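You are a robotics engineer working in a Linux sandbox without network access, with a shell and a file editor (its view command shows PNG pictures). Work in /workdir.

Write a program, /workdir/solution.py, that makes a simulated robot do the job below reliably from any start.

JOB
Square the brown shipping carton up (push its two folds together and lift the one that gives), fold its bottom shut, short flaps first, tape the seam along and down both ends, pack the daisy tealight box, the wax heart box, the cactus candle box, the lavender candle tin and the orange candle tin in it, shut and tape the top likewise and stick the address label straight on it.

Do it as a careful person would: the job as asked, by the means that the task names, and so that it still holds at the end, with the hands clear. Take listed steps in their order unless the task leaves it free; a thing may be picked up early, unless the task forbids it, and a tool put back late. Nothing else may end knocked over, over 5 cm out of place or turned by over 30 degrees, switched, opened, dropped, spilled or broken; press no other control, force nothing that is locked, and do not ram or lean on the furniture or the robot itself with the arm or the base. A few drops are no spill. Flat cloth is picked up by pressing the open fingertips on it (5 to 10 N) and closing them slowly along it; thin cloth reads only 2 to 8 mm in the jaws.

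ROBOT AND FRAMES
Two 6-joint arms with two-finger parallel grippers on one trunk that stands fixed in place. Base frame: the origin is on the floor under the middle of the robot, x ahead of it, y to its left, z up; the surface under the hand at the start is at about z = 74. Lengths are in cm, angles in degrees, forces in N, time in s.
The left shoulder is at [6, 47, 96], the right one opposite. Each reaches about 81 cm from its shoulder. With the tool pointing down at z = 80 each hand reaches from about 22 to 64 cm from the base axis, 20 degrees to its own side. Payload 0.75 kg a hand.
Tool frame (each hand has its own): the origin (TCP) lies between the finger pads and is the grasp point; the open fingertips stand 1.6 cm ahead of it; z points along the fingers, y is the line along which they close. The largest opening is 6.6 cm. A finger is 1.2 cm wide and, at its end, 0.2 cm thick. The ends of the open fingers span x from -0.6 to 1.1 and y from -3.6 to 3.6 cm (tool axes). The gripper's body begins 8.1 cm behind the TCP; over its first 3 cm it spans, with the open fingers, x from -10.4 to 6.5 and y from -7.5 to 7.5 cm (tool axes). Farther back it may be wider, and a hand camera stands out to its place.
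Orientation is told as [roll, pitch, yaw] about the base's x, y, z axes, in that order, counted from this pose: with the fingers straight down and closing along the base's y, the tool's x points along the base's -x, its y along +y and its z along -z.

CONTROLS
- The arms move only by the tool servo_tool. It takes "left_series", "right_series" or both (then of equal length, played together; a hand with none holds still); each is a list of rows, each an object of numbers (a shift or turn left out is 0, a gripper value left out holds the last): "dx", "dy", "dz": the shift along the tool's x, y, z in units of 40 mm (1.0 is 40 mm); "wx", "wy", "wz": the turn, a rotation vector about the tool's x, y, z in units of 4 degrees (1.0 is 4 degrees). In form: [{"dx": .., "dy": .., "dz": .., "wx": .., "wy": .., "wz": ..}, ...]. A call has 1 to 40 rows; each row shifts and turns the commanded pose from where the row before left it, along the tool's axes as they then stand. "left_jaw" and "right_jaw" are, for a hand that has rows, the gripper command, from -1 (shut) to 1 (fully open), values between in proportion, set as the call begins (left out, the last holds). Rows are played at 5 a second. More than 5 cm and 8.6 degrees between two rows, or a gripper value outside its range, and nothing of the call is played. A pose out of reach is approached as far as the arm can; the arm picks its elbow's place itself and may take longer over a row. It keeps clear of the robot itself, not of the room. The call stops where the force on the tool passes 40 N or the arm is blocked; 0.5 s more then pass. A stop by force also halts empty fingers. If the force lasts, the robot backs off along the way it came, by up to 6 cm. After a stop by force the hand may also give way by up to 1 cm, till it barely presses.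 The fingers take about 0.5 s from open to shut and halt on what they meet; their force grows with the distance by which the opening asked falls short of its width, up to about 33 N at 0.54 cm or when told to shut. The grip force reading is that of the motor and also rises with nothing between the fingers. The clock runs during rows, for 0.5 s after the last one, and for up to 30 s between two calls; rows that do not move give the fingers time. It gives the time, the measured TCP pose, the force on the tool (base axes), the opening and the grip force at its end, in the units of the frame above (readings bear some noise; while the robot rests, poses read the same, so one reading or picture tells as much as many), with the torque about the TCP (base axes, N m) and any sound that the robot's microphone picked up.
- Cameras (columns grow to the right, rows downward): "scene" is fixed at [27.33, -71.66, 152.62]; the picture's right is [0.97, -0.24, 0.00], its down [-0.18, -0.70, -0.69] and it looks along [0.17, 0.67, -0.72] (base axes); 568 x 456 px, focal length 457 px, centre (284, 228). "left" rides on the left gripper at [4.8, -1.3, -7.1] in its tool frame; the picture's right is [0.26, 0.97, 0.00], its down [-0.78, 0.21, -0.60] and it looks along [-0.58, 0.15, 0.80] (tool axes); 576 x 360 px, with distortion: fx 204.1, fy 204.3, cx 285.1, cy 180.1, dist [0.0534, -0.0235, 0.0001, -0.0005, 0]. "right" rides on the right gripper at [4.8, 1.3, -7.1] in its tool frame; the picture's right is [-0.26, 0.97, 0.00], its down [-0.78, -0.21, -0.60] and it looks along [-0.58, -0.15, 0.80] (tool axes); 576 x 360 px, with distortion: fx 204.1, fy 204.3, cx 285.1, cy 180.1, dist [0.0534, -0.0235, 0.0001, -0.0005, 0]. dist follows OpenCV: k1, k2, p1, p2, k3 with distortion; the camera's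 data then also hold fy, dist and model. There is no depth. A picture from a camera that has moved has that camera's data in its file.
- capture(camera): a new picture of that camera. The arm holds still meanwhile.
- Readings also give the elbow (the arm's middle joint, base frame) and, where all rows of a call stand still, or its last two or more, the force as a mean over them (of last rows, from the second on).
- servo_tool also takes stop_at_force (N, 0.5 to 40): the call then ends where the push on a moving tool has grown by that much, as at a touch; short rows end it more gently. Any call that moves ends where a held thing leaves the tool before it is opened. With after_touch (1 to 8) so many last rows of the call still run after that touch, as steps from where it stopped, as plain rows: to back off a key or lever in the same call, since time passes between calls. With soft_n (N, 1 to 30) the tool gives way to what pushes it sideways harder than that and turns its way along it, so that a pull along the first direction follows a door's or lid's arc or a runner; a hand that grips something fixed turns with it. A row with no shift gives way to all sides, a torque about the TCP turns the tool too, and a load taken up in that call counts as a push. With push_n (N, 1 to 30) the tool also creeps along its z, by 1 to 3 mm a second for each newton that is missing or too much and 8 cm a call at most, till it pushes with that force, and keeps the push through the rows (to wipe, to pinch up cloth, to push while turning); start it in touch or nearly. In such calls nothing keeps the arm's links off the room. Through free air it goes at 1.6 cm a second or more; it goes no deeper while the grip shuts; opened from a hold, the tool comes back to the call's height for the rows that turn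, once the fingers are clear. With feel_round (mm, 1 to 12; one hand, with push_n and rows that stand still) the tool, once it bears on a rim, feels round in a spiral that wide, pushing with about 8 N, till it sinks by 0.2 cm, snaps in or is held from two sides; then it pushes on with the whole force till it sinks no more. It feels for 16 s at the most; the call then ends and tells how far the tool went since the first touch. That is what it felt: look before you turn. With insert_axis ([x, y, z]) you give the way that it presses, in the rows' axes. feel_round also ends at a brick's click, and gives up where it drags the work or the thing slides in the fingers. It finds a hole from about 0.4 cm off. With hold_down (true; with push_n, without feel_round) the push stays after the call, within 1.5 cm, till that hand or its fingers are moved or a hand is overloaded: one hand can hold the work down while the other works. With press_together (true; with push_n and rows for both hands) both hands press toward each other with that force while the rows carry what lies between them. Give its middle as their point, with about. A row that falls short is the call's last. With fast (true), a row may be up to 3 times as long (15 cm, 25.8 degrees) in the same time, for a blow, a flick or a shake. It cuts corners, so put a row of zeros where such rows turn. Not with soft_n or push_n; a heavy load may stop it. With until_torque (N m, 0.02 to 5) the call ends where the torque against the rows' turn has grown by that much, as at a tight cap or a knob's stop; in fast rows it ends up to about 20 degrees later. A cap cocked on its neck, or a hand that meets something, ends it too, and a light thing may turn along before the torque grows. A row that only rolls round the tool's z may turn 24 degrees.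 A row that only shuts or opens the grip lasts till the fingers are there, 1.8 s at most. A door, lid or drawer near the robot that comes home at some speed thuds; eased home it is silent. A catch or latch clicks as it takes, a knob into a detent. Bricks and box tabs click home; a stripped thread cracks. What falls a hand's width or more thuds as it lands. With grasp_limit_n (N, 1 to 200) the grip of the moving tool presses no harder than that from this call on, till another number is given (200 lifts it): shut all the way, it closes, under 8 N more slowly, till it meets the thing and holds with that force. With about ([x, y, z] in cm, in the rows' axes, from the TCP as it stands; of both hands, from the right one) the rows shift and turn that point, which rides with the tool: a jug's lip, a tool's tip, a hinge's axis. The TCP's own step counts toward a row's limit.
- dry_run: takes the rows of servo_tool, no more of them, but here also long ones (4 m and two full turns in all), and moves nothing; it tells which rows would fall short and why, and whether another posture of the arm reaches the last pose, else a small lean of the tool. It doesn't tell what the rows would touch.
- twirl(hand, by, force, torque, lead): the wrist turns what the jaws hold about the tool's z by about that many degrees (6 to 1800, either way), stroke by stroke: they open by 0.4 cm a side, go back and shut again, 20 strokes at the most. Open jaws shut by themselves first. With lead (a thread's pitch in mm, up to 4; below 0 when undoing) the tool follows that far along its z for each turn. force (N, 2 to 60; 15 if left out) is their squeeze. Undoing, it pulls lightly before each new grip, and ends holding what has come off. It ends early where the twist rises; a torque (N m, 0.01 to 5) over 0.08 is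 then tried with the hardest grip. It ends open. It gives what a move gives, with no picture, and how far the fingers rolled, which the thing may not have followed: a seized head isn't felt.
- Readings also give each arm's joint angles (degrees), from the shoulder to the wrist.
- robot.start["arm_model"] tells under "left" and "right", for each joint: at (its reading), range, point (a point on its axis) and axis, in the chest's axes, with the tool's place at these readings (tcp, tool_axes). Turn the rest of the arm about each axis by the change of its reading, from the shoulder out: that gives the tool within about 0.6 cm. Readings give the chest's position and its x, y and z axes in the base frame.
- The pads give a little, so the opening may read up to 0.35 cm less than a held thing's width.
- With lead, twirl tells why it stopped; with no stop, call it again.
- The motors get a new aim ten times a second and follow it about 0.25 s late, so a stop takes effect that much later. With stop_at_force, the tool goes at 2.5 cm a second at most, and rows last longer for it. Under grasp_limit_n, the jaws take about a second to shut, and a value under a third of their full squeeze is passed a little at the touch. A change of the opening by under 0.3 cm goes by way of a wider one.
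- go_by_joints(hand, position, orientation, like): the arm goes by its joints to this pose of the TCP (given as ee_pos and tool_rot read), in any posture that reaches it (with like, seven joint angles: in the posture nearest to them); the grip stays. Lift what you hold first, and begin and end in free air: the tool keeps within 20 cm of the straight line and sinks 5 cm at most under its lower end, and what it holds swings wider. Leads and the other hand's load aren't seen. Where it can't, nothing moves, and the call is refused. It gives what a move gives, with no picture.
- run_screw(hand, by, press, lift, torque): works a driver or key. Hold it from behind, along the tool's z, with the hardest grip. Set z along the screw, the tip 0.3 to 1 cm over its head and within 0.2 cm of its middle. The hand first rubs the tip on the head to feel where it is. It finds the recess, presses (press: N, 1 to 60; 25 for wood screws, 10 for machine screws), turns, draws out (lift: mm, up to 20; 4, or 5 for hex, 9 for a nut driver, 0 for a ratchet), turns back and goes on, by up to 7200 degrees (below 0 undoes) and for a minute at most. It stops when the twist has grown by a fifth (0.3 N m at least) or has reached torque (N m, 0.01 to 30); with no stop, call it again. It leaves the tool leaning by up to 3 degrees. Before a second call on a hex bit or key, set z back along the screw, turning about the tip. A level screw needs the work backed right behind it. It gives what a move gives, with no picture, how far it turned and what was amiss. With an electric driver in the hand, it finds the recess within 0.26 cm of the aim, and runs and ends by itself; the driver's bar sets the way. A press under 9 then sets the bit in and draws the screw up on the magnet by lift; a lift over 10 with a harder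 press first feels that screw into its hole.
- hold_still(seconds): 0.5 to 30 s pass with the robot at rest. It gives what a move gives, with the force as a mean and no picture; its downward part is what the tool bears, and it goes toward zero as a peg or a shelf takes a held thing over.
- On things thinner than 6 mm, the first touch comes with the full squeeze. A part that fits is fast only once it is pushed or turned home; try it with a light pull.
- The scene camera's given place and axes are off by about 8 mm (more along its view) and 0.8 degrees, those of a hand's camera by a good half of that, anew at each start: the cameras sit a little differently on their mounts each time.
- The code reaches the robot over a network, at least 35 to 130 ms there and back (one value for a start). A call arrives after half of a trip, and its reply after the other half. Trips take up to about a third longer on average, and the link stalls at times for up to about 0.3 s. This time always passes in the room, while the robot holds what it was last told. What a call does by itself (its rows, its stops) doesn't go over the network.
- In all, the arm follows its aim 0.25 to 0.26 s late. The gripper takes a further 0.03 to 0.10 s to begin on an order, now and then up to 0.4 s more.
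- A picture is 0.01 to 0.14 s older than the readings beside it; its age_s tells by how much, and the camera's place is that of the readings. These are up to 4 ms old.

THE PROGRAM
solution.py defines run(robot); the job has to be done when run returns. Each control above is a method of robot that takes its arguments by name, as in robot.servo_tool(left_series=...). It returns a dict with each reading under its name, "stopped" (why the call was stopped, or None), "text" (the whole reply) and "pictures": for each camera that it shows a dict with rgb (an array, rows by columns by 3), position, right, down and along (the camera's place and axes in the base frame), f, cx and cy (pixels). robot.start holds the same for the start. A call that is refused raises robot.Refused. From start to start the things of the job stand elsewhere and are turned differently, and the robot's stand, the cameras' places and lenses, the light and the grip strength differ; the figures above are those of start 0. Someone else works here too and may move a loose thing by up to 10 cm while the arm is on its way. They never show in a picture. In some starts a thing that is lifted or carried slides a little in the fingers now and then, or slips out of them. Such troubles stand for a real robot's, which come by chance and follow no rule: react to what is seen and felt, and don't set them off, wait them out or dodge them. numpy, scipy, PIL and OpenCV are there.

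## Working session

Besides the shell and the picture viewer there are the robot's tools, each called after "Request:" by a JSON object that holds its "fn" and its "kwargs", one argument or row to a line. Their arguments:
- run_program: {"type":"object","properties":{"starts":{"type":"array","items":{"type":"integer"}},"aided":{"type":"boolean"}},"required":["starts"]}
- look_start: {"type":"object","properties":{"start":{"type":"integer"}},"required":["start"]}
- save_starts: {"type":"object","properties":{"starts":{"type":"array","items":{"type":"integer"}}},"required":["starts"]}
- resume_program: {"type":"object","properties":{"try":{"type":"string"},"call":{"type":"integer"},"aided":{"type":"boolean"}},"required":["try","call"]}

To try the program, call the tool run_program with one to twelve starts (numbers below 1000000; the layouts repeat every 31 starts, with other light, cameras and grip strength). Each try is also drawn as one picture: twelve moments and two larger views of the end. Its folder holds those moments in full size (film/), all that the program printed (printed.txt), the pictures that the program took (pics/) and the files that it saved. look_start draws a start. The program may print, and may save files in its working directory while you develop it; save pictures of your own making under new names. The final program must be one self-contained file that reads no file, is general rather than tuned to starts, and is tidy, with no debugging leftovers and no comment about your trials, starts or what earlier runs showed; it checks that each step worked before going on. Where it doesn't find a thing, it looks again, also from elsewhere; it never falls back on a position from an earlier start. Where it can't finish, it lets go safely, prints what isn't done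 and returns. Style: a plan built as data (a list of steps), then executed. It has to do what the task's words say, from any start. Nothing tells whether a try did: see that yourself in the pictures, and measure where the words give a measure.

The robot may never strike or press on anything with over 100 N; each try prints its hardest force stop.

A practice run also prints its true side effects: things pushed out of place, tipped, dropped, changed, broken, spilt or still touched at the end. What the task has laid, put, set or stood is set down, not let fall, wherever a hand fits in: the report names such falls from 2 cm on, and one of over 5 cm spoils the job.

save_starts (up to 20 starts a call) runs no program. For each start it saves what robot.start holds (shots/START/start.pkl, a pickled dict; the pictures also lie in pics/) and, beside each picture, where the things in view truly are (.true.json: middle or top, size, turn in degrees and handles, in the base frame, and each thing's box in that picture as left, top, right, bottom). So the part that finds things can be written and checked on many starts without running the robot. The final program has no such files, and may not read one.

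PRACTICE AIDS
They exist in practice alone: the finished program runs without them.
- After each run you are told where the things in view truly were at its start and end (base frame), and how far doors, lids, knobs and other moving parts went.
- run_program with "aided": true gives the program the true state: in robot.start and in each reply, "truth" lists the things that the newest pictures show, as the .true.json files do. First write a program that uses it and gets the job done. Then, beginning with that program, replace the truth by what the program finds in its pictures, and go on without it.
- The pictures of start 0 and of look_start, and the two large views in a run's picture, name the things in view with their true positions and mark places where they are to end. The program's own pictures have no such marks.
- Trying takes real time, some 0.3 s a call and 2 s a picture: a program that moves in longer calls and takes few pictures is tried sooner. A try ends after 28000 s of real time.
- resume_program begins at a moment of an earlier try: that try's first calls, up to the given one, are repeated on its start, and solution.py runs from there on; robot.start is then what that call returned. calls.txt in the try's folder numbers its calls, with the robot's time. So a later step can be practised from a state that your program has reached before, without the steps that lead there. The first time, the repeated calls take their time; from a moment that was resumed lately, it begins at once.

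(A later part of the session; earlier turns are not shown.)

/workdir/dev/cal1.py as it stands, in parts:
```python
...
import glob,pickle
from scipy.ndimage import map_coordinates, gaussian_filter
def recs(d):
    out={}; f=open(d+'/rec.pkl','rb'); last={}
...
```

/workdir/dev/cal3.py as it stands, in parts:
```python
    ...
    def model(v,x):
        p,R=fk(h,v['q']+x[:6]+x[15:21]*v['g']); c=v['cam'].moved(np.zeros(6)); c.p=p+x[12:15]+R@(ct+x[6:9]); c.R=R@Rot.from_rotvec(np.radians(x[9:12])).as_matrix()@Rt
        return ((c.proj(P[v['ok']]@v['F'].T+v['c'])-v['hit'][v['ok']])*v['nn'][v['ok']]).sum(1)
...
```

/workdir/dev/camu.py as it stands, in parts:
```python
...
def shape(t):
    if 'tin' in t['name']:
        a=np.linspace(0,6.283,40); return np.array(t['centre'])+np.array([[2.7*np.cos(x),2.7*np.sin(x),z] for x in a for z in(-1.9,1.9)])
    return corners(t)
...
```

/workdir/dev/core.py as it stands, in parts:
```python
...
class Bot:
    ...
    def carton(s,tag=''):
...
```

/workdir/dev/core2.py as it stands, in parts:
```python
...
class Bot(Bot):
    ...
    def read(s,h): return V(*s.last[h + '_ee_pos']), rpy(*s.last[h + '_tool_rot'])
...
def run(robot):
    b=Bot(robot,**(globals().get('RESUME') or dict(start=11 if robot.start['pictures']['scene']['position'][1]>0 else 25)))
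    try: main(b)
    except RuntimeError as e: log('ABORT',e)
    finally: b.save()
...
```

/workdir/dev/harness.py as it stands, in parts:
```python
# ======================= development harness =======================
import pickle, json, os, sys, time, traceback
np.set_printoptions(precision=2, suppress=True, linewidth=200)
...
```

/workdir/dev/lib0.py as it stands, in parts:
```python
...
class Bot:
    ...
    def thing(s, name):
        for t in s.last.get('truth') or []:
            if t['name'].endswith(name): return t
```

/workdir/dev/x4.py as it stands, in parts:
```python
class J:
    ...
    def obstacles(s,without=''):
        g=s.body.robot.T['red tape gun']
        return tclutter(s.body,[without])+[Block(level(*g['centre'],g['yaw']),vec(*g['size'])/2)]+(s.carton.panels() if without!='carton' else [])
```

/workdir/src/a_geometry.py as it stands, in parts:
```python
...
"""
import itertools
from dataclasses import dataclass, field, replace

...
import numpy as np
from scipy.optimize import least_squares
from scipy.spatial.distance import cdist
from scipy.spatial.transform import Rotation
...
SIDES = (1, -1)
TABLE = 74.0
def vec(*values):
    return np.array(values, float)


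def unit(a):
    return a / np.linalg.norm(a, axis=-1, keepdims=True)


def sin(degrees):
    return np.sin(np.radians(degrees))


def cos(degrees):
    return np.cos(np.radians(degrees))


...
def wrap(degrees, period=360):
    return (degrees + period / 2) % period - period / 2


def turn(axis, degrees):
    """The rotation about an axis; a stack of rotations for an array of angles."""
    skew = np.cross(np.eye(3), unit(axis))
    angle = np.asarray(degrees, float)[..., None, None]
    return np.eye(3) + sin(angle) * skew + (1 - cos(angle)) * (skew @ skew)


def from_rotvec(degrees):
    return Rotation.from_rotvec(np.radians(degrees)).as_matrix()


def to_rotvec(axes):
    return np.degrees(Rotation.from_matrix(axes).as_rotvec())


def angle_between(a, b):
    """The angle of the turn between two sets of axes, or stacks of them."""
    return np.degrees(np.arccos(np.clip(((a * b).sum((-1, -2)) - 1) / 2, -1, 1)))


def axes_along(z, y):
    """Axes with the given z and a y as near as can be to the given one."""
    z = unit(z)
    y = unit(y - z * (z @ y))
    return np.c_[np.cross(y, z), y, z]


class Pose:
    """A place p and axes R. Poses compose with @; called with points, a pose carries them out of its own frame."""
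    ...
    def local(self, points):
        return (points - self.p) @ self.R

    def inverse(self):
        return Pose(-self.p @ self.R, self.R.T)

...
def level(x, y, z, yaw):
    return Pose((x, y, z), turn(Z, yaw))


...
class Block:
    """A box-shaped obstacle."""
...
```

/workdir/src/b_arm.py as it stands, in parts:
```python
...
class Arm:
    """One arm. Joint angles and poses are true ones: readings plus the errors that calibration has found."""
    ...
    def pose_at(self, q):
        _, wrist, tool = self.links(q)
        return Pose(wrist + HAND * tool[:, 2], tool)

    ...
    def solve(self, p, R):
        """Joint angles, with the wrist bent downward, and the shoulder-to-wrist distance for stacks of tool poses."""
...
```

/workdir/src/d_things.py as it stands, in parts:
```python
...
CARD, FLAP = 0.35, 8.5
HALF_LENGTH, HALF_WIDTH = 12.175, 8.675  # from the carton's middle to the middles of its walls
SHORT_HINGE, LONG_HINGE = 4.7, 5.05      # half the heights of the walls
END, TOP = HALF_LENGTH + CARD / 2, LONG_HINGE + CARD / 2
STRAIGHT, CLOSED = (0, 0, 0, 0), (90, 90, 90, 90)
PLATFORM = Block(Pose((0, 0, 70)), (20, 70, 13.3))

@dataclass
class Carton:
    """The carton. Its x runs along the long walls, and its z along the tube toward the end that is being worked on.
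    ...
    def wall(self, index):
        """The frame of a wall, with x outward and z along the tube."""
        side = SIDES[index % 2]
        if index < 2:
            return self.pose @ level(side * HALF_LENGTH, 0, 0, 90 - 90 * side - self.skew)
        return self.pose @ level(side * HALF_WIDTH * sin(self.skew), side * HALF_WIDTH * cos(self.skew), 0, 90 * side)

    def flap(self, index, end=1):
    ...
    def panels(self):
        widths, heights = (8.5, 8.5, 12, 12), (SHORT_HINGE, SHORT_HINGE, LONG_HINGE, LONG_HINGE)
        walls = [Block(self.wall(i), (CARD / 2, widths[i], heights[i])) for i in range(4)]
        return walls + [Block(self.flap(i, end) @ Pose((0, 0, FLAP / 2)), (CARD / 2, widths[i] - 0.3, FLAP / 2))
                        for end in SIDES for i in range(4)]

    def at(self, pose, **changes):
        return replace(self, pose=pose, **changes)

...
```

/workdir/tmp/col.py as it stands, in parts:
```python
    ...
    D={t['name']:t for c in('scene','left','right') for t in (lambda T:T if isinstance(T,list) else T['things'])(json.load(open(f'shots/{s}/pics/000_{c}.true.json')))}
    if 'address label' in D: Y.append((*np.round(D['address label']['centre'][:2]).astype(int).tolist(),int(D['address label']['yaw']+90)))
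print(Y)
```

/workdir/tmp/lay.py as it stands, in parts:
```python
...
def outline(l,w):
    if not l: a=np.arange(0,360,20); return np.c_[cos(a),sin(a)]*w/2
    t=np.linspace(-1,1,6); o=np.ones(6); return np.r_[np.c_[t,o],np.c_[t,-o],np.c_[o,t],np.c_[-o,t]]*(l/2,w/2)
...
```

View /workdir/tmp/a.png

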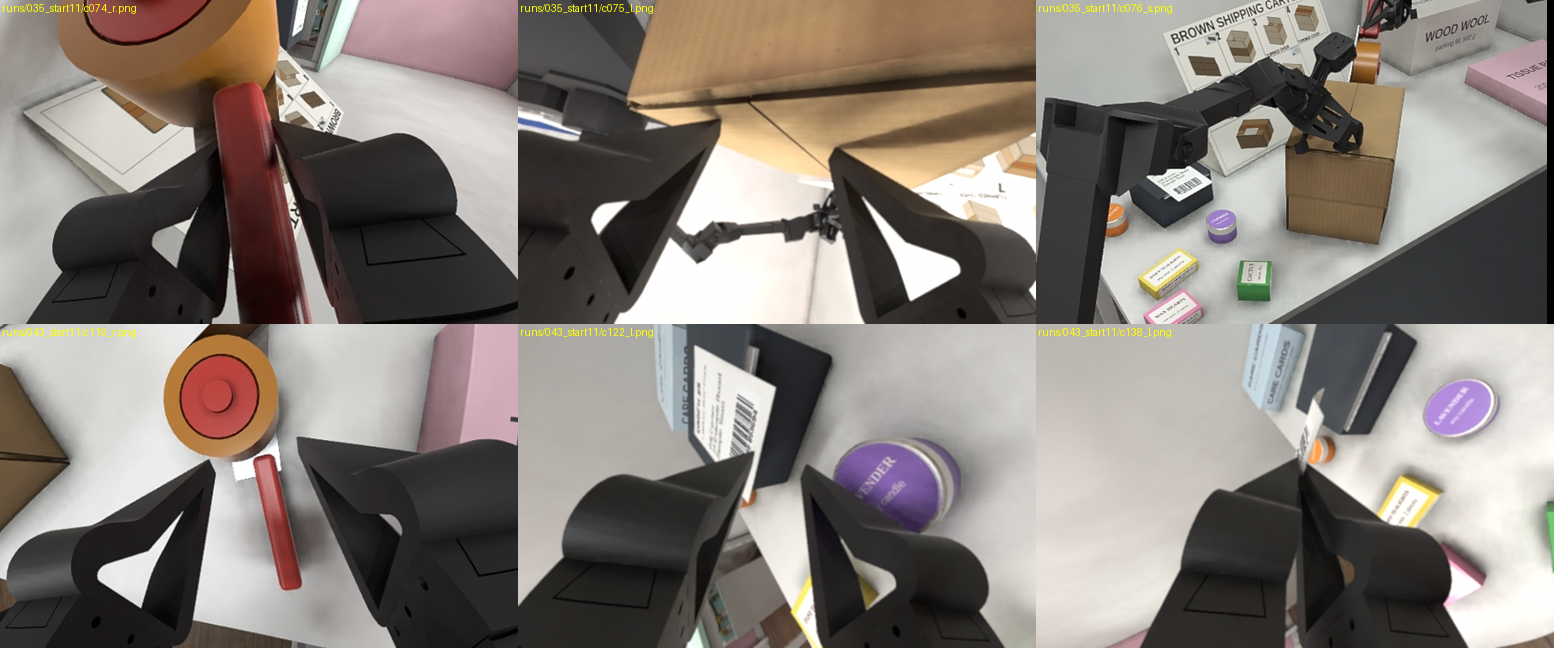

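```bash
cd /workdir && python3 - <<'E'
import re
s=open('src/d_things.py').read()
s=s.replace("""HALF_LENGTH, HALF_WIDTH = 12.175, 8.675  # from the carton's middle to the middles of its walls
SHORT_HINGE, LONG_HINGE = 4.7, 5.05      # half the heights of the walls
END, TOP = HALF_LENGTH + CARD / 2, LONG_HINGE + CARD / 2
""","""HALF_LENGTH, HALF_WIDTH = 12.0, 8.5  # inside the carton
SHORT_HINGE, LONG_HINGE = 4.7, 5.05  # half the heights of the walls
END, TOP = HALF_LENGTH + CARD, LONG_HINGE + CARD / 2
""")
s=s.replace("""            return self.pose @ level(side * HALF_LENGTH, 0, 0, 90 - 90 * side - self.skew)
        return self.pose @ level(side * HALF_WIDTH * sin(self.skew), side * HALF_WIDTH * cos(self.skew), 0, 90 * side)
""","""            inner = level(side * HALF_LENGTH, 0, 0, 90 - 90 * side - self.skew)
        else:
            inner = level(side * HALF_WIDTH * sin(self.skew), side * HALF_WIDTH * cos(self.skew), 0, 90 * side)
        return self.pose @ Pose(inner(CARD / 2, 0, 0), inner.R)
""")
s=s.replace("widths[i] - 0.3,","widths[i] - CARD,")
s=s.replace('''@dataclass
class Carton:''','''@dataclass(frozen=True)
class Paint:
    """A colour as it shows after white balance. A patchy one surrounds print or labels that belong to it."""
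    hues: tuple
    saturation: float
    deepest: float = 1.0
    values: tuple = (0.2, 2.0)
    patchy: bool = False
    absent: bool = False


CARD_BROWN = Paint((28.5, 42), 0.39, 0.58)
TAPE_BROWN = Paint((20, 40), 0.72)
GUN_RED = Paint((-14, 14), 0.62, patchy=True)
FEEDER_BLUE = Paint((185, 255), 0.13, values=(0.05, 0.52))


def cuboid(length, width, height, middle=(0, 0, 0)):
    return [Block(Pose(middle), (length / 2, width / 2, height / 2))]


def drum(radius, height, middle=(0, 0, 0)):
    half = (radius * cos(7), radius * sin(15), height / 2)
    return [Block(level(*middle, yaw), half) for yaw in range(0, 180, 30)]


@dataclass(eq=False)
class Thing:
    """A rigid thing: its painted parts and its bulk in its own frame, the yaws it may have, and where it is."""
    name: str
    parts: list
    bulk: list
    height: float
    yaws: range
    pose: Pose = None

    def blocks(self):
        return placed(self.bulk, self.pose) if self.pose else []


def box(name, size, paint):
    yaws = range(0, 90 if size[0] == size[1] else 180, 15)
    return Thing(name, [(cuboid(*size), replace(paint, patchy=True))], cuboid(*size), size[2] / 2, yaws)


def tin(name, paint):
    return Thing(name, [(drum(2.7, 3.8), replace(paint, patchy=True))], drum(2.7, 3.8), 1.9, range(1))


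def goods():
    return [box("daisy tealight box", (9, 4.6, 2.4), Paint((43, 66), 0.46)),
            box("wax heart box", (7.5, 5, 2.6), Paint((-48, -14), 0.3)),
            box("cactus candle box", (5.2, 5.2, 4), Paint((95, 150), 0.37)),
            tin("lavender candle tin", Paint((248, 290), 0.35)),
            tin("orange candle tin", Paint((15, 38), 0.66))]


def tape_gun():
    """Lying, with x along the handle toward the head and the origin in the middle of the handle."""
    parts = [(cuboid(12.5, 2.1, 3.2, (0.25, 0, 0)), GUN_RED), (drum(3.6, 0.2, (13.2, 2.55, 2.5)), GUN_RED)]
    bulk = cuboid(14, 2.2, 4, (1, 0, 0)) + cuboid(11, 11, 5.8, (13.2, 2.55, 0)) + cuboid(8, 5, 5.8, (21, -2.2, 0))
    return Thing("tape gun", parts, bulk, 2.9, range(-60, 61, 6))


def label_feeder():
    """With the origin in the middle of the label, whose end at -x stands free."""
    body = cuboid(11.8, 12, 7.5, (2.65, 0, -3.75))
    parts = [(body, replace(FEEDER_BLUE, patchy=True)), (cuboid(11.4, 7.6, 0.02), replace(FEEDER_BLUE, absent=True))]
    return Thing("label feeder", parts, body + cuboid(11.4, 7.6, 0.1), 7.5, range(-60, 61, 10))


@dataclass
class Carton:''')
open('src/d_things.py','w').write(s)
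s=open('src/a_geometry.py').read()
s=s.replace('''    skew = np.cross(np.eye(3), unit(axis))
''','''    x, y, z = axis / np.sqrt(axis @ axis)
    skew = np.array([[0, -z, y], [z, 0, -x], [-y, x, 0]])
''')
s=s.rstrip()+'''

    def pierced(self, eye, points):
        """Whether the lines of sight from an eye through points meet the block."""
        origin, rays = self.pose.local(eye), (points - eye) @ self.pose.R + 1e-9
        middle, half = -origin / rays, np.abs(self.half / rays)
        return np.maximum((middle - half).max(-1), 0) < (middle + half).min(-1)


def placed(blocks, pose):
    return [Block(pose @ block.pose, block.half) for block in blocks]


def lattice(*ticks):
    return np.stack(np.meshgrid(*ticks, indexing="ij"), -1).reshape(-1, len(ticks)).astype(float)


'''
s=s.replace("import itertools\n","import functools\nimport itertools\n").replace("from scipy.optimize import least_squares\n","from scipy.ndimage import map_coordinates\n")
open('src/a_geometry.py','w').write(s)
s=open('dev/harness.py').read().replace("import pickle, json","from scipy.optimize import least_squares\nimport pickle, json"); open('dev/harness.py','w').write(s)
E
cat > src/e_vision.py <<'E'
# ---------------------------------------------------------------------------------------------------------------------
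# Seeing
# ---------------------------------------------------------------------------------------------------------------------

class Eye:
    """A camera, with what has been learned about how it sits on its mount and about its colour cast."""

    def __init__(self, name, arm=None):
        self.name, self.arm = name, arm
        self.mount_error = Pose()
        self.casts = []


class View:
    """One picture, white-balanced on its brightest parts."""

    def __init__(self, eye, picture, reading):
        self.eye = eye
        self.focal = vec(picture["f"], picture.get("fy", picture["f"]))
        self.centre = vec(picture["cx"], picture["cy"]) - 0.5
        self.distortion = picture.get("dist", (0, 0))[:2]
        self.mount = Pose(picture["position"], axes_along(vec(*picture["along"]), vec(*picture["down"])))
        if eye.arm:
            self.joints = np.delete(reading[f"{eye.name}_joint angles"], 2)
            self.mount = Arm(eye.name).pose_at(self.joints).inverse() @ self.mount
        rgb = cv2.GaussianBlur(np.float32(picture["rgb"]), (0, 0), 0.7)
        some = rgb[::4, ::4].reshape(-1, 3)
        ranked = some[np.argsort(some.min(1))]
        white = np.median(ranked[int(0.86 * len(some)):int(0.96 * len(some))], 0) + 1
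        eye.casts.append(white / white.mean())
        rgb /= np.median(eye.casts, 0) * max(white.mean(), 150)
        self.hue, self.saturation, self.value = cv2.split(cv2.cvtColor(rgb, cv2.COLOR_RGB2HSV))
        dull = np.uint8((self.value < 0.48) & (cv2.blur(self.saturation * self.value, (3, 3)) < 0.035))
        self.hidden = cv2.dilate(cv2.morphologyEx(dull, cv2.MORPH_OPEN, np.ones((4, 4))), np.ones((5, 5)))
        self.painted = {}

    @property
    def pose(self):
        arm = self.eye.arm
        carrier = arm.pose_at(self.joints + arm.zero_error) if arm else Pose()
        return carrier @ self.mount @ self.eye.mount_error

    def project(self, points):
        seen = self.pose.local(points)
        flat = seen[..., :2] / np.maximum(seen[..., 2:], 0.01)
        squared = np.minimum((flat ** 2).sum(-1, keepdims=True), 3.2)
        return self.centre + self.focal * flat * (1 + self.distortion[0] * squared + self.distortion[1] * squared ** 2)

    def share_of(self, paint):
        """For each pixel, how much of it has that colour."""
        if paint not in self.painted:
            fits = (((self.hue - paint.hues[0]) % 360 < paint.hues[1] - paint.hues[0])
                    & (self.saturation < paint.deepest) & (self.value > paint.values[0]) & (self.value < paint.values[1]))
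            faintest, full = (0.5, 0.58) if paint.hues[0] < 34 < paint.hues[1] and paint.deepest == 1 else (
                0.2 * paint.saturation, 0.7 * paint.saturation)
            share = np.float32(fits * np.clip((self.saturation - faintest) / (full - faintest), 0, 1))
            if paint.patchy:
                patches = np.uint8(cv2.blur(share, (2, 2)) > 0.55)
                count, groups = cv2.connectedComponents(cv2.dilate(patches, np.ones((9, 9))))
                rows, columns = np.nonzero(patches)
                for group in np.flatnonzero(np.bincount(groups[rows, columns], minlength=count) > 20):
                    pixels = np.c_[columns, rows][groups[rows, columns] == group]
                    cv2.fillConvexPoly(share, cv2.convexHull(np.int32(pixels)), 1)
            self.painted[paint] = cv2.GaussianBlur(1 - share if paint.absent else share, (0, 0), 0.8)
        return self.painted[paint]

    def votes(self, paint, points):
        """1 where points show in a colour, -1 where they do not, 0 where they are hidden or out of the picture."""
        share = self.share_of(paint)
        ballot = np.where(self.hidden & ((share < 0.5) | paint.absent), 0, 2 * share - 1)
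        return sample(ballot, self.project(points), order=0)


def sample(image, pixels, order=1, outside=0):
    return map_coordinates(image, [pixels[..., 1], pixels[..., 0]], order=order, cval=outside)


def search(views, parts, spots, yaws):
    """The pose, out of all spots and yaws, at which the parts of a thing show best in their colours."""
    scores = np.zeros((len(yaws), len(spots)))
    for blocks, paint in parts:
        points = np.concatenate([block.pose(lattice(*((-0.8, 0, 0.8) if half > 1.7 else (0,) for half in block.half))
                                            * block.half) for block in blocks])
        for view in views:
            for score, yaw in zip(scores, yaws):
                score += view.votes(paint, spots[:, None] + points @ turn(Z, yaw).T).mean(1)
    yaw, spot = np.unravel_index(scores.argmax(), scores.shape)
    return level(*spots[spot], yaws[yaw])


@functools.lru_cache(maxsize=None)
def edge_marks(half):
    """Points along the edges of a block, and the directions of these edges."""
    points, directions = [], []
    for axis in np.flatnonzero(np.array(half) > 0.5):
        count = int(np.clip(3 * half[axis], 2, 14))
        ticks = [np.linspace(-1, 1, 2 * count + 1)[1::2] if other == axis else SIDES for other in range(3)]
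        points.append(lattice(*ticks) * half)
        directions.append(np.tile(np.eye(3)[axis], (4 * count, 1)))
    return np.concatenate(points), np.concatenate(directions)


def marks_on(blocks):
    return np.concatenate([block.pose(edge_marks(block.half)[0]) for block in blocks])


class Outline:
    """The marks on the outline of some blocks in a view, each matched with the nearby edge of their colour."""

    def __init__(self, view, blocks, paint, reach):
        self.view, camera = view, view.pose
        points = marks_on(blocks)
        directions = np.concatenate([edge_marks(block.half)[1] @ block.pose.R.T for block in blocks])
        across = unit(np.cross(directions, points - camera.p))
        probes = points + vec(-0.6, -0.03, 0.03, 0.6)[:, None, None] * across
        covered = np.any([block.pierced(camera.p, probes) for block in blocks], 0)
        outward = 1.0 * (covered[1] & ~covered[2:].any(0)) - (covered[2] & ~covered[:2].any(0))
        pixels = view.project(points)
        index = np.flatnonzero((outward != 0) & (sample(view.hidden, pixels, 0, 1) == 0))
        points, pixels = points[index], pixels[index]
        normals = unit((view.project(points + 0.01 * directions[index]) - pixels)[:, ::-1] * (1, -1))
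        scales = ((view.project(points + 0.01 * (outward[:, None] * across)[index]) - pixels) * normals).sum(1) * 100
        normals, scales = normals * np.sign(scales)[:, None], np.abs(scales)
        steps = np.linspace(-1, 1, 41) * np.maximum(reach * scales, 3)[:, None]
        line = pixels[:, None] + steps[..., None] * normals[:, None]
        blur = (np.maximum(steps[:, -1] / 12, 1.8)[:, None] * normals)[:, None]
        drop = sample(view.share_of(paint), line - blur) - sample(view.share_of(paint), line + blur)
        drop *= sample(view.hidden, line + blur, 0, 1) == 0
        best = (drop * (1 - 0.4 * np.abs(np.linspace(-1, 1, 41)))).argmax(1)
        peak = np.maximum(drop - 0.3, 0) * (np.abs(steps - steps[np.arange(len(best)), best, None])
                                            <= np.maximum(steps[:, -1:] / 8, 3))
        found = peak.max(1, initial=0) > 0.1
        edges = (line * peak[..., None]).sum(1)[found] / peak.sum(1)[found, None]
        self.expected = len(index)
        self.index, self.edges, self.gauge = index[found], edges, (normals / scales[:, None])[found]

    def misfit(self, marks):
        return ((self.view.project(marks[self.index]) - self.edges) * self.gauge).sum(1)


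def refine(views, model, spread, reaches=(2, 1.2, 0.7, 0.5)):
    """Fit outlines to the pictures. model(x) gives painted parts; x is thought to lie within about spread of zero.

    Returns x, its remaining uncertainty, and the share of the visible outline that was found where it should be.
    """
    x, spread = np.zeros(len(spread)), vec(*spread)
    for reach in reaches:
        outlines = [[Outline(view, blocks, paint, reach) for view in views] for blocks, paint in model(x * spread)]

        def misfit(guess):
            marks = [marks_on(blocks) for blocks, _ in model(guess * spread)]
            return np.concatenate([outline.misfit(points) for part, points in zip(outlines, marks) for outline in part])

        errors = misfit(x)
        slopes = np.array([(misfit(x + 0.01 * nudge) - errors) * 100 for nudge in np.eye(len(x))]).T
        step = np.zeros(len(x))
        for tolerance in reach * vec(1, 0.6, 0.4, 0.3, 0.3):
            weighted = slopes.T / (1 + ((errors + slopes @ step) / tolerance) ** 2) ** 2 / 0.3 ** 2
            certainty = weighted @ slopes + np.eye(len(x))
            step = -np.linalg.solve(certainty, weighted @ errors + x)
        x = x + step
    matched = (np.abs(misfit(x)) < 0.35).sum() / max(sum(outline.expected for part in outlines for outline in part), 12)
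    return x * spread, np.sqrt(np.diag(np.linalg.inv(certainty))) * spread, matched


def nudged(pose, x):
    """A pose shifted on the table by x[0] and x[1] and turned by x[2]."""
    return Pose(pose.p + (x[0], x[1], 0), turn(Z, x[2]) @ pose.R)


def around(point, span, step=1.2):
    ticks = np.arange(-span, span + 0.01, step)
    return point + lattice(ticks, ticks, (0,))


def find_thing(views, thing, spots):
    """The pose of a thing that stands near one of the spots, or None."""
    rough = search(views, thing.parts, spots, thing.yaws)
    x, doubt, matched = refine(views, lambda x: [(placed(blocks, nudged(rough, x)), paint) for blocks, paint in thing.parts],
                               (2, 2, 15 * (len(thing.yaws) > 1)))
    log('   find', thing.name, nudged(rough, x).p, round(nudged(rough, x).yaw, 1), doubt, round(matched, 2))
    return nudged(rough, x) if matched > 0.45 and doubt[:2].max() < 0.35 else None


E
cat > tmp/vt.py <<'E'
import sys,glob; sys.dont_write_bytecode=True
import pickle,json,time
for f in sorted(glob.glob('/workdir/src/[a-e]*.py')): exec(compile(open(f).read(),f,'exec'))
np.set_printoptions(precision=2,suppress=True,linewidth=200)
LOG=[]
def log(*a): LOG.append(a)
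def shot(s):
    st=pickle.load(open(f'/workdir/shots/{s}/start.pkl','rb'))
    D={t['name']:t for c in('scene','left','right') for t in (lambda T:T if isinstance(T,list) else T['things'])(json.load(open(f'/workdir/shots/{s}/pics/000_{c}.true.json')))}
    return st,D,[View(Eye(c,None if c=='scene' else Arm(c)),st['pictures'][c],st) for c in('scene','left','right')]
def recs(d):
    out={}; f=open(d+'/rec.pkl','rb'); last={}
    try:
        while 1:
            n,c,r=pickle.load(f); last={**last,**r}; out[n]=last
    except EOFError: return out
def cal(s):
    d=f'/workdir/runs/011_start{s}'; R=recs(d); E={c[0]:Eye(c,None if c=='scene' else Arm(c)) for c in('scene','left','right')}
    V=[View(E[f[-5]],dict(json.load(open(f[:-3]+'json')),rgb=cv2.imread(f)[...,::-1]),R[int(f[-9:-6])]) for f in sorted(glob.glob(d+'/c*_?.png'))]
    return E,V,{t['name']:t for n in R for t in R[n]['truth']}
FLAT=Carton(Pose(R=turn(X,-90)),88)
E
cat > tmp/t1.py <<'E'
from vt import *
for s in range(31):
    st,D,V=shot(s); t=D['brown shipping carton']; T=level(*t['centre'],t['yaw']+180); t0=time.time()
    rough=search(V[:1],[(FLAT.panels(),CARD_BROWN)],lattice(np.arange(26,62,2),np.arange(-42,6,2),(74.65,)),range(55,130,6)); t1=time.time()
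    x,d,m=refine(V[:1],lambda x:[(placed(FLAT.panels(),nudged(rough,x)),CARD_BROWN)],(3,3,10),(3,2,1,.6)); P=nudged(rough,x)
    print(s,T.local(P.p)[:2]+(8.6,0),round(wrap(P.yaw-T.yaw),1),round(m,2),end=' | ' if s%3<2 else '\n')
print(t1-t0,time.time()-t1)
E
cd tmp && python3 t1.py
```

```text
0 [-0.21 -0.43] 0.2 1.0 | 1 [-1.07 -2.26] -0.1 0.99 | 2 [-1.43 -0.61] -0.4 0.97
3 [ 1.87 -2.43] 0.3 0.51 | 4 [ 1.02 -0.98] -0.2 0.56 | 5 [1.43 1.02] -1.8 0.7
6 [ 1.56 -0.96] -1.2 0.78 | 7 [1.29 0.48] 0.8 0.92 | 8 [0.6  1.38] -0.1 0.97Traceback (most recent call last):
  File "/workdir/tmp/t1.py", line 3, in <module>
    st,D,V=shot(s); t=D['brown shipping carton']; T=level(*t['centre'],t['yaw']+180); t0=time.time()
                      ~^^^^^^^^^^^^^^^^^^^^^^^^^
KeyError: 'brown shipping carton'
```

```bash
cd /workdir/tmp && cat >> vt.py <<'E'
def draw(v,parts,sc=1,crop=True,size=300):
    hsv=cv2.merge([v.hue,v.saturation,v.value]); im=np.clip(cv2.cvtColor(hsv,cv2.COLOR_HSV2BGR)*215,0,255)
    m=np.dstack([v.hidden*120.,v.share_of(parts[0][1])*255,v.share_of(parts[0][1])*255]); P=np.concatenate([v.project(marks_on(b)) for b,_ in parts])
    P=np.clip(P,0,im.shape[1::-1]); c=(P.min(0)+P.max(0))/2; k=size/((P.max(0)-P.min(0)).max()*1.2+20); A=np.c_[np.eye(2)*k,size/2-c*k]
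    im,m=[cv2.warpAffine(np.uint8(i),A,(size,size)) for i in(im,m)]
    for b,p in parts:
        o=Outline(v,b,p,.6)
        for q in v.project(marks_on(b)): cv2.circle(im,tuple(np.int32(np.clip(q*k+A[:,2],-9,9999)).tolist()),0,(255,0,0),-1)
        for q in o.edges: cv2.circle(m,tuple(np.int32(q*k+A[:,2]).tolist()),1,(0,0,255),-1)
    return np.hstack([im,m])
def sheet(ims,cols=3):
    ims=ims+[ims[0]*0]*(-len(ims)%cols); cv2.imwrite('/workdir/tmp/a.png',np.vstack([np.hstack(ims[i:i+cols]) for i in range(0,len(ims),cols)]))
def tflat(D):
    t=D['brown shipping carton inside'] if 'brown shipping carton' not in D and 0 else D.get('brown shipping carton')
    if t: return level(*t['centre'],t['yaw']+180)@Pose((-8.6,0,0))
    t=D.get('brown shipping carton back wall')
    return None
E
cat > t1.py <<'E'
from vt import *
ims=[]
for s in range(31):
    st,D,V=shot(s); t0=time.time()
    rough=search(V[:1],[(FLAT.panels(),CARD_BROWN)],lattice(np.arange(26,62,2),np.arange(-42,6,2),(74.65,)),range(55,130,6)); t1=time.time()
    def model(x):
        V[0].eye.mount_error=Pose(x[3:6],from_rotvec(x[6:])); return [(placed(FLAT.panels(),nudged(rough,x)),CARD_BROWN)]
    x,d,m=refine(V[:1],model,(3,3,10,.8,.8,1.5,.8,.8,.8),(3,2,1,.6))
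    print(s,x[5:],round(m,2),end=' | ' if s%3<2 else '\n'); ims.append((m,draw(V[0],model(x))))
print(t1-t0,time.time()-t1); ims.sort(key=lambda a:a[0]); sheet([i for _,i in ims[:6]])
E
python3 t1.py
```

```text
0 [ 0.01  0.05 -0.27  0.36] 1.0 | 1 [ 0.75 -0.22  0.37 -0.37] 0.99 | 2 [ 0.31  0.12 -0.19  0.19] 0.96
3 [ 2.49 -1.06 -0.2   0.13] 1.0 | 4 [ 1.13 -0.53 -0.33  0.31] 0.99 | 5 [ 1.67  0.2   0.22 -0.29] 0.98
6 [-0.21  0.34  0.88 -0.84] 1.0 | 7 [ 0.32  0.07 -0.39  0.53] 0.92 | 8 [ 0.09  0.18  0.48 -0.49] 1.0
9 [ 0.06  0.23  0.11 -0.07] 1.0 | 10 [ 0.61  0.16  0.14 -0.02] 1.0 | 11 [ 0.18  0.01 -0.08  0.11] 1.0
12 [ 0.9  -0.22 -0.03  0.1 ] 1.0 | 13 [-0.49  0.02  0.63 -0.68] 0.98 | 14 [ 1.51 -0.18 -0.15  0.18] 1.0
15 [-0.37  0.23 -0.17  0.17] 1.0 | 16 [ 1.44 -0.43 -0.04  0.03] 1.0 | 17 [ 0.51  0.13 -0.43  0.6 ] 1.0
18 [ 1.45 -0.17  0.04 -0.06] 0.94 | 19 [ 0.34  0.33  0.26 -0.33] 1.0 | 20 [ 0.86 -0.26 -0.65  0.97] 0.99
21 [ 0.94  0.18 -0.05  0.04] 1.0 | 22 [ 0.54  0.14 -0.15  0.2 ] 1.0 | 23 [ 1.47  0.22 -0.04  0.09] 0.87
24 [ 0.45  0.81 -0.07  0.12] 1.0 | 25 [ 0.8  -0.66 -0.16  0.14] 1.0 | 26 [ 0.36  0.3  -0.17  0.17] 0.96
27 [-0.82  1.2   0.    0.08] 1.0 | 28 [ 1.18  0.27 -0.2   0.2 ] 1.0 | 29 [-0.5   0.34 -0.55  0.53] 1.0
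30 [ 0.13  0.51 -0.14  0.22] 1.0 | 0.09553980827331543 0.12888407707214355
```

View /workdir/tmp/a.png

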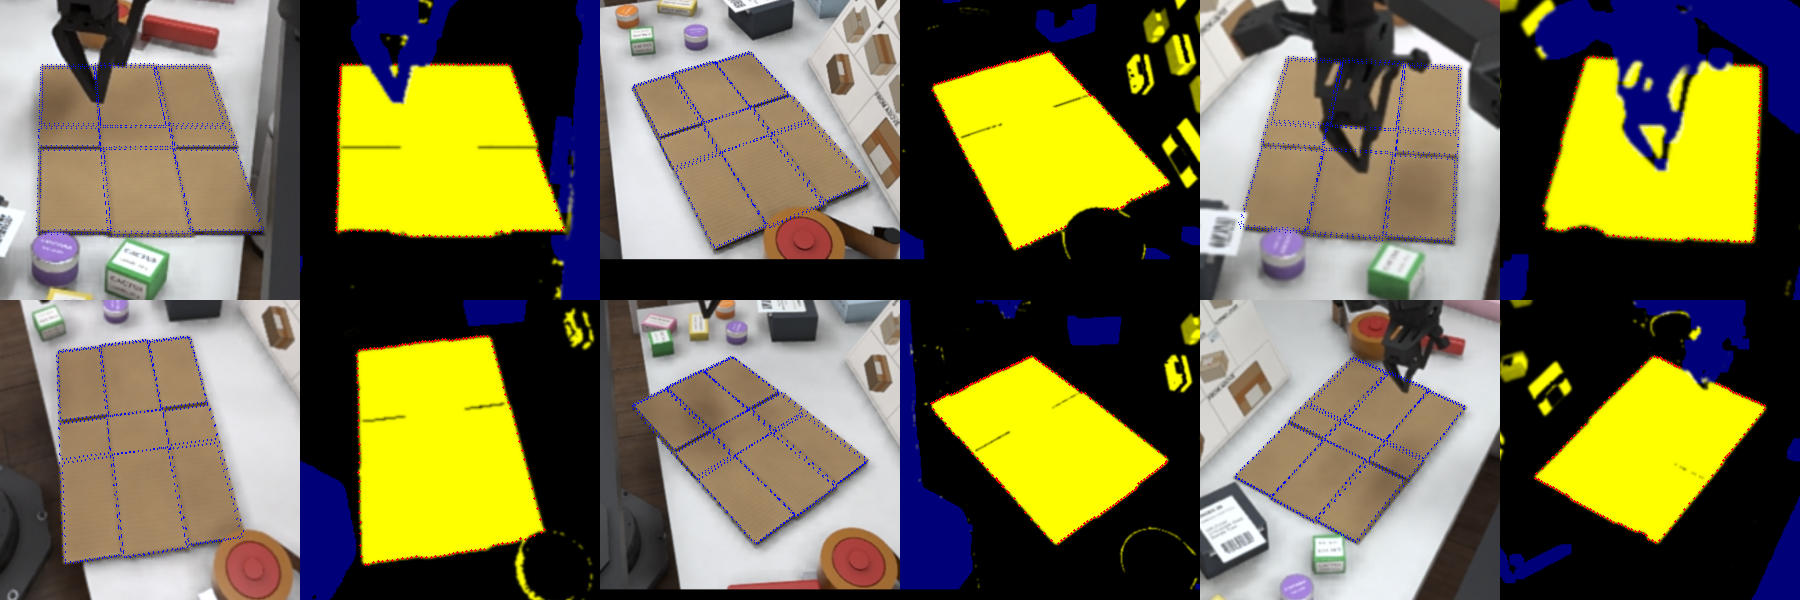

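```bash
cd /workdir/tmp && sed -i 's/0.2 \* paint.saturation, 0.7 \* paint.saturation/0.3 * paint.saturation, 0.8 * paint.saturation/' ../src/e_vision.py && cat >> ../src/e_vision.py <<'E'
def calibrate(eyes, views, carton):
    """Fit the errors of cameras and arms so that all views agree on the carton; returns it and the share matched."""
    panels = carton.at(Pose(R=carton.pose.R)).panels()
    spread = [3, 3, 5]
    for eye in eyes:
        spread += [0.45] * 3 + [0.4] * 3 + [0.8, 0.5, 0.5, 3, 3, 3, 0.8, 0.8, 0.3] if eye.arm else [0.8, 0.8, 1.2] + [0.8] * 3

    def model(x):
        rest = x[3:]
        for eye in eyes:
            eye.mount_error, rest = Pose(rest[:3], from_rotvec(rest[3:6])), rest[6:]
            if eye.arm:
                eye.arm.zero_error, eye.arm.base_error, rest = rest[:6], rest[6:9], rest[9:]
        return [(placed(panels, nudged(Pose(carton.pose.p), x)), CARD_BROWN)]

    x, _, matched = refine(views, model, spread, (4, 3, 2, 1.2, 0.7, 0.5))
    return carton.at(nudged(carton.pose, x)), matched


E
cat > t2.py <<'E'
from vt import *
rg=np.random.default_rng(0)
for s in(11,25):
    E,V,D=cal(s); T=tflat(D)
    rough=search(V[:1],[(FLAT.panels(),CARD_BROWN)],lattice(np.arange(26,62,2),np.arange(-42,6,2),(74.65,)),range(55,130,6)); c0=FLAT.at(rough@FLAT.pose)
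    def tips(c):
        return [np.array([c.pose.local(E[h].arm.pose_at(v.joints+E[h].arm.zero_error)(0,0,1.6)) for v in V if v.eye is E[h]]) for h in'lr']
    t0=time.time(); c,m=calibrate(list(E.values()),V,c0); ref=tips(c); z=[E[h].arm.zero_error for h in 'lr']
    print(s,m,T.local(c.pose.p),c.pose.yaw-T.yaw,time.time()-t0,E['s'].mount_error.p)
    for h in'lr': print(E[h].arm.zero_error,E[h].arm.base_error,E[h].mount_error.p,to_rotvec(E[h].mount_error.R))
    pickle.dump(({h:(e.mount_error.p,e.mount_error.R,e.arm and (e.arm.zero_error,e.arm.base_error)) for h,e in E.items()},c.pose.p,c.pose.yaw),open(f'cal{s}.pkl','wb'))
    for n in(4,6,6,8,8):
        S=V[:1]
        for h in'lr':
            A=[v for v in V if v.eye is E[h]]; k=[rg.integers(len(A))]; Rs=np.array([v.pose.R for v in A])
            while len(k)<n: k.append(np.min([angle_between(Rs,Rs[j]) for j in k],0).argmax())
            S+=[A[j] for j in k]
        t0=time.time(); c,m=calibrate(list(E.values()),S,c0)
        print('  ',n,round(m,2),*[np.percentile(np.linalg.norm(a-b,axis=1),[50,100]) for a,b in zip(tips(c),ref)],*[(E[h].arm.zero_error-zz)[3:] for h,zz in zip('lr',z)],round(time.time()-t0,1))
E
python3 t2.py
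```

```text
11 0.9931218105169736 [-0.27 -0.88  0.45] -0.23126319571790077 7.4370903968811035 [-0.46  0.38 -0.68]
[ 0.28 -0.08 -0.4  -1.07 -1.74  2.95] [ 0.14 -0.2  -0.2 ] [-0.16 -0.27 -0.76] [ 0.53  0.08 -0.04]
[-0.49  0.36 -0.62  2.57 -2.71  2.76] [-0.13 -0.6   0.2 ] [ 0.06  0.21 -0.65] [0.04 0.05 0.13]
   4 0.99 [0.37 0.39] [0.21 0.31] [ 0.07 -0.09  0.17] [ 0.12 -0.09  0.3 ] 0.7
   6 0.99 [0.19 0.2 ] [0.18 0.26] [-0.   -0.05 -0.06] [ 0.02 -0.01  0.23] 1.0
   6 1.0 [0.11 0.12] [0.15 0.17] [ 0.02 -0.04 -0.  ] [ 0.03 -0.11  0.07] 1.0
   8 0.99 [0.07 0.1 ] [0.05 0.09] [-0.02  0.   -0.06] [0.   0.02 0.16] 1.3
   8 0.99 [0.09 0.1 ] [0.06 0.1 ] [-0.03 -0.02  0.04] [0.03 0.06 0.21] 1.4
25 0.9731294374658657 [ 0.57 -0.43  0.45] 0.3705273874445396 7.020458221435547 [0.21 0.37 0.41]
[ 0.67 -0.1  -0.05 -2.74 -1.96  2.75] [-0.67  0.35 -0.22] [0.21 0.02 0.13] [-0.34 -0.33 -0.4 ]
[-0.85  0.04 -0.32  4.61  0.47 -2.7 ] [ 0.56 -0.2   0.21] [ 0.5  -0.37 -0.96] [-0.04 -0.05 -0.12]
   4 0.99 [0.13 0.15] [0.13 0.19] [-0.06 -0.03  0.23] [-0.    0.13 -0.18] 0.7
   6 0.96 [0.02 0.05] [0.04 0.05] [-0.09  0.01  0.24] [-0.01  0.   -0.17] 1.0
   6 0.97 [0.05 0.07] [0.11 0.2 ] [0.02 0.07 0.04] [ 0.04 -0.12  0.33] 1.0
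   8 0.97 [0.09 0.1 ] [0.08 0.09] [-0.03  0.01  0.15] [ 0.03  0.06 -0.03] 1.4
   8 0.97 [0.05 0.07] [0.03 0.1 ] [-0.04  0.01  0.06] [ 0.03 -0.07  0.18] 1.4
```

```bash
cd /workdir/tmp && cat >> vt.py <<'E'
def calibrated(s):
    E,V,D=cal(s); z,p,yaw=pickle.load(open(f'/workdir/tmp/cal{s}.pkl','rb'))
    for h,(mp,mR,a) in z.items():
        E[h].mount_error=Pose(mp,mR)
        if a: E[h].arm.zero_error,E[h].arm.base_error=a
    T=tflat(D); return E,V,D,level(*p[:2],T.p[2],yaw)@T.inverse()
E
cat > t3.py <<'E'
from vt import *
ims=[];tipim=[]
for s in(11,25):
    E,V,D,W=calibrated(s)
    for h in'lr':
        A=[v for v in V if v.eye is E[h]]; v=A[0]; im=np.uint8(np.clip(np.percentile([a.value for a in A],80,axis=0)*220,0,255)); im=cv2.cvtColor(cv2.resize(im[90:210,170:410],None,fx=2.5,fy=2.5),cv2.COLOR_GRAY2BGR)
        tool=E[h].arm.pose_at(v.joints+E[h].arm.zero_error); pts=tool(lattice((-.6,.6),(-3.3,3.3),(1.6,)))
        for err,col in((E[h].mount_error,(0,0,255)),(Pose(),(255,0,0))):
            keep=E[h].mount_error; E[h].mount_error=err
            for q in v.project(pts): cv2.circle(im,tuple(np.int32((q-(170,90)+.5)*2.5).tolist()),2,col,-1)
            E[h].mount_error=keep
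        tipim.append(im)
    for th in goods()+[tape_gun(),label_feeder()]:
        t=D.get(th.name.replace('tape gun','red tape gun').replace('label feeder','address label'))
        T=W@level(*(t['handles'][0] if 'gun' in th.name else t['centre']),t['yaw']+90*('label' in th.name))
        A=[v for v in V if np.mean([v.votes(p,T(b[0].pose.p)[None]) for b,p in th.parts])>.5 and not sample(v.hidden,v.project(T(marks_on(th.parts[0][0]))),0,1).mean()>.3]
        A.sort(key=lambda v:np.linalg.norm(v.pose.p-T.p)); er=[]
        for v in A[:8]+V[:1]:
            P=find_thing([v],th,around(vec(*T.p[:2],TABLE+th.height)+(3.3,-2.2,0),12))
            er.append(np.r_[T.local(P.p)[:2],wrap(P.yaw-T.yaw,90)*(len(th.yaws)>1),LOG[-1][-1]] if P else np.full(4,np.nan))
            if P and len(er)==1 and (s==11 or 'label' in th.name): ims.append(draw(v,[(placed(b,P),p) for b,p in th.parts[::-1]]))
        er=np.array(er); print(s,th.name[:8],len(A),'z',T.p[2],'miss',np.isnan(er[:-1,0]).sum(),'mean',np.nanmean(er[:-1],0),'sd',np.nanstd(er[:-1],0),'scene',er[-1])
sheet(tipim+ims)
E
python3 t3.py 2>&1 | grep -v Warn
```

```text
  er=np.array(er); print(s,th.name[:8],len(A),'z',T.p[2],'miss',np.isnan(er[:-1,0]).sum(),'mean',np.nanmean(er[:-1],0),'sd',np.nanstd(er[:-1],0),'scene',er[-1])
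  var = nanvar(a, axis=axis, dtype=dtype, out=out, ddof=ddof,
11 daisy te 13 z 75.2 miss 1 mean [-0.24 -0.1  -1.26  0.94] sd [0.14 0.17 2.81 0.07] scene [-0.24 -0.25  0.6   1.  ]
11 wax hear 15 z 75.3 miss 1 mean [-0.03 -0.43  1.75  0.96] sd [0.12 0.1  2.41 0.04] scene [-0.14 -0.37  1.27  1.  ]
11 cactus c 29 z 76.0 miss 0 mean [-0.08 -0.18  1.25  0.93] sd [0.07 0.12 1.12 0.06] scene [-0.28 -0.14  1.93  1.  ]
11 lavender 31 z 75.9 miss 0 mean [-0.24 -0.21  0.    0.83] sd [0.36 0.35 0.   0.15] scene [-0.16  0.01 -0.    1.  ]
11 orange c 3 z 75.9 miss 2 mean [-0.04 -0.08  0.    0.59] sd [0. 0. 0. 0.] scene [-0.04 -0.08 -0.    0.59]
11 tape gun 33 z 76.9 miss 0 mean [ 0.2  -0.99  2.63  0.72] sd [0.14 0.36 0.77 0.1 ] scene [ 0.28 -0.29  0.66  0.89]
11 label fe 2 z 81.5 miss 0 mean [ 0.29  0.45 -3.69  0.66] sd [0.07 0.06 4.17 0.04] scene [0.36 0.51 0.48 0.62]
25 daisy te 14 z 75.2 miss 3 mean [-0.92  0.04  1.5   0.94] sd [0.89 0.15 0.64 0.05] scene [-0.36  0.47 -3.05  0.77]
25 wax hear 14 z 75.3 miss 5 mean [0.29 0.5  3.96 0.79] sd [0.1  0.36 3.19 0.06] scene [ 0.32 -0.21 -2.54  0.93]
25 cactus c 17 z 76.0 miss 1 mean [ 0.11 -0.23  4.29  0.75] sd [0.14 0.3  5.11 0.08] scene [-0.13  0.12  3.49  0.76]
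25 lavender 33 z 75.9 miss 0 mean [ 0.39 -0.26  0.    0.71] sd [0.46 0.3  0.   0.1 ] scene [-0.35 -0.57  0.    0.8 ]
25 orange c 0 z 75.9 miss 0 mean [nan nan nan nan] sd [nan nan nan nan] scene [nan nan nan nan]
25 tape gun 33 z 76.9 miss 0 mean [ 0.61 -0.6  -0.03  0.87] sd [0.51 0.24 0.34 0.05] scene [-0.22 -0.25  0.51  0.85]
25 label fe 3 z 81.5 miss 2 mean [0.31 0.   0.77 0.47] sd [0. 0. 0. 0.] scene [nan nan nan nan]
```

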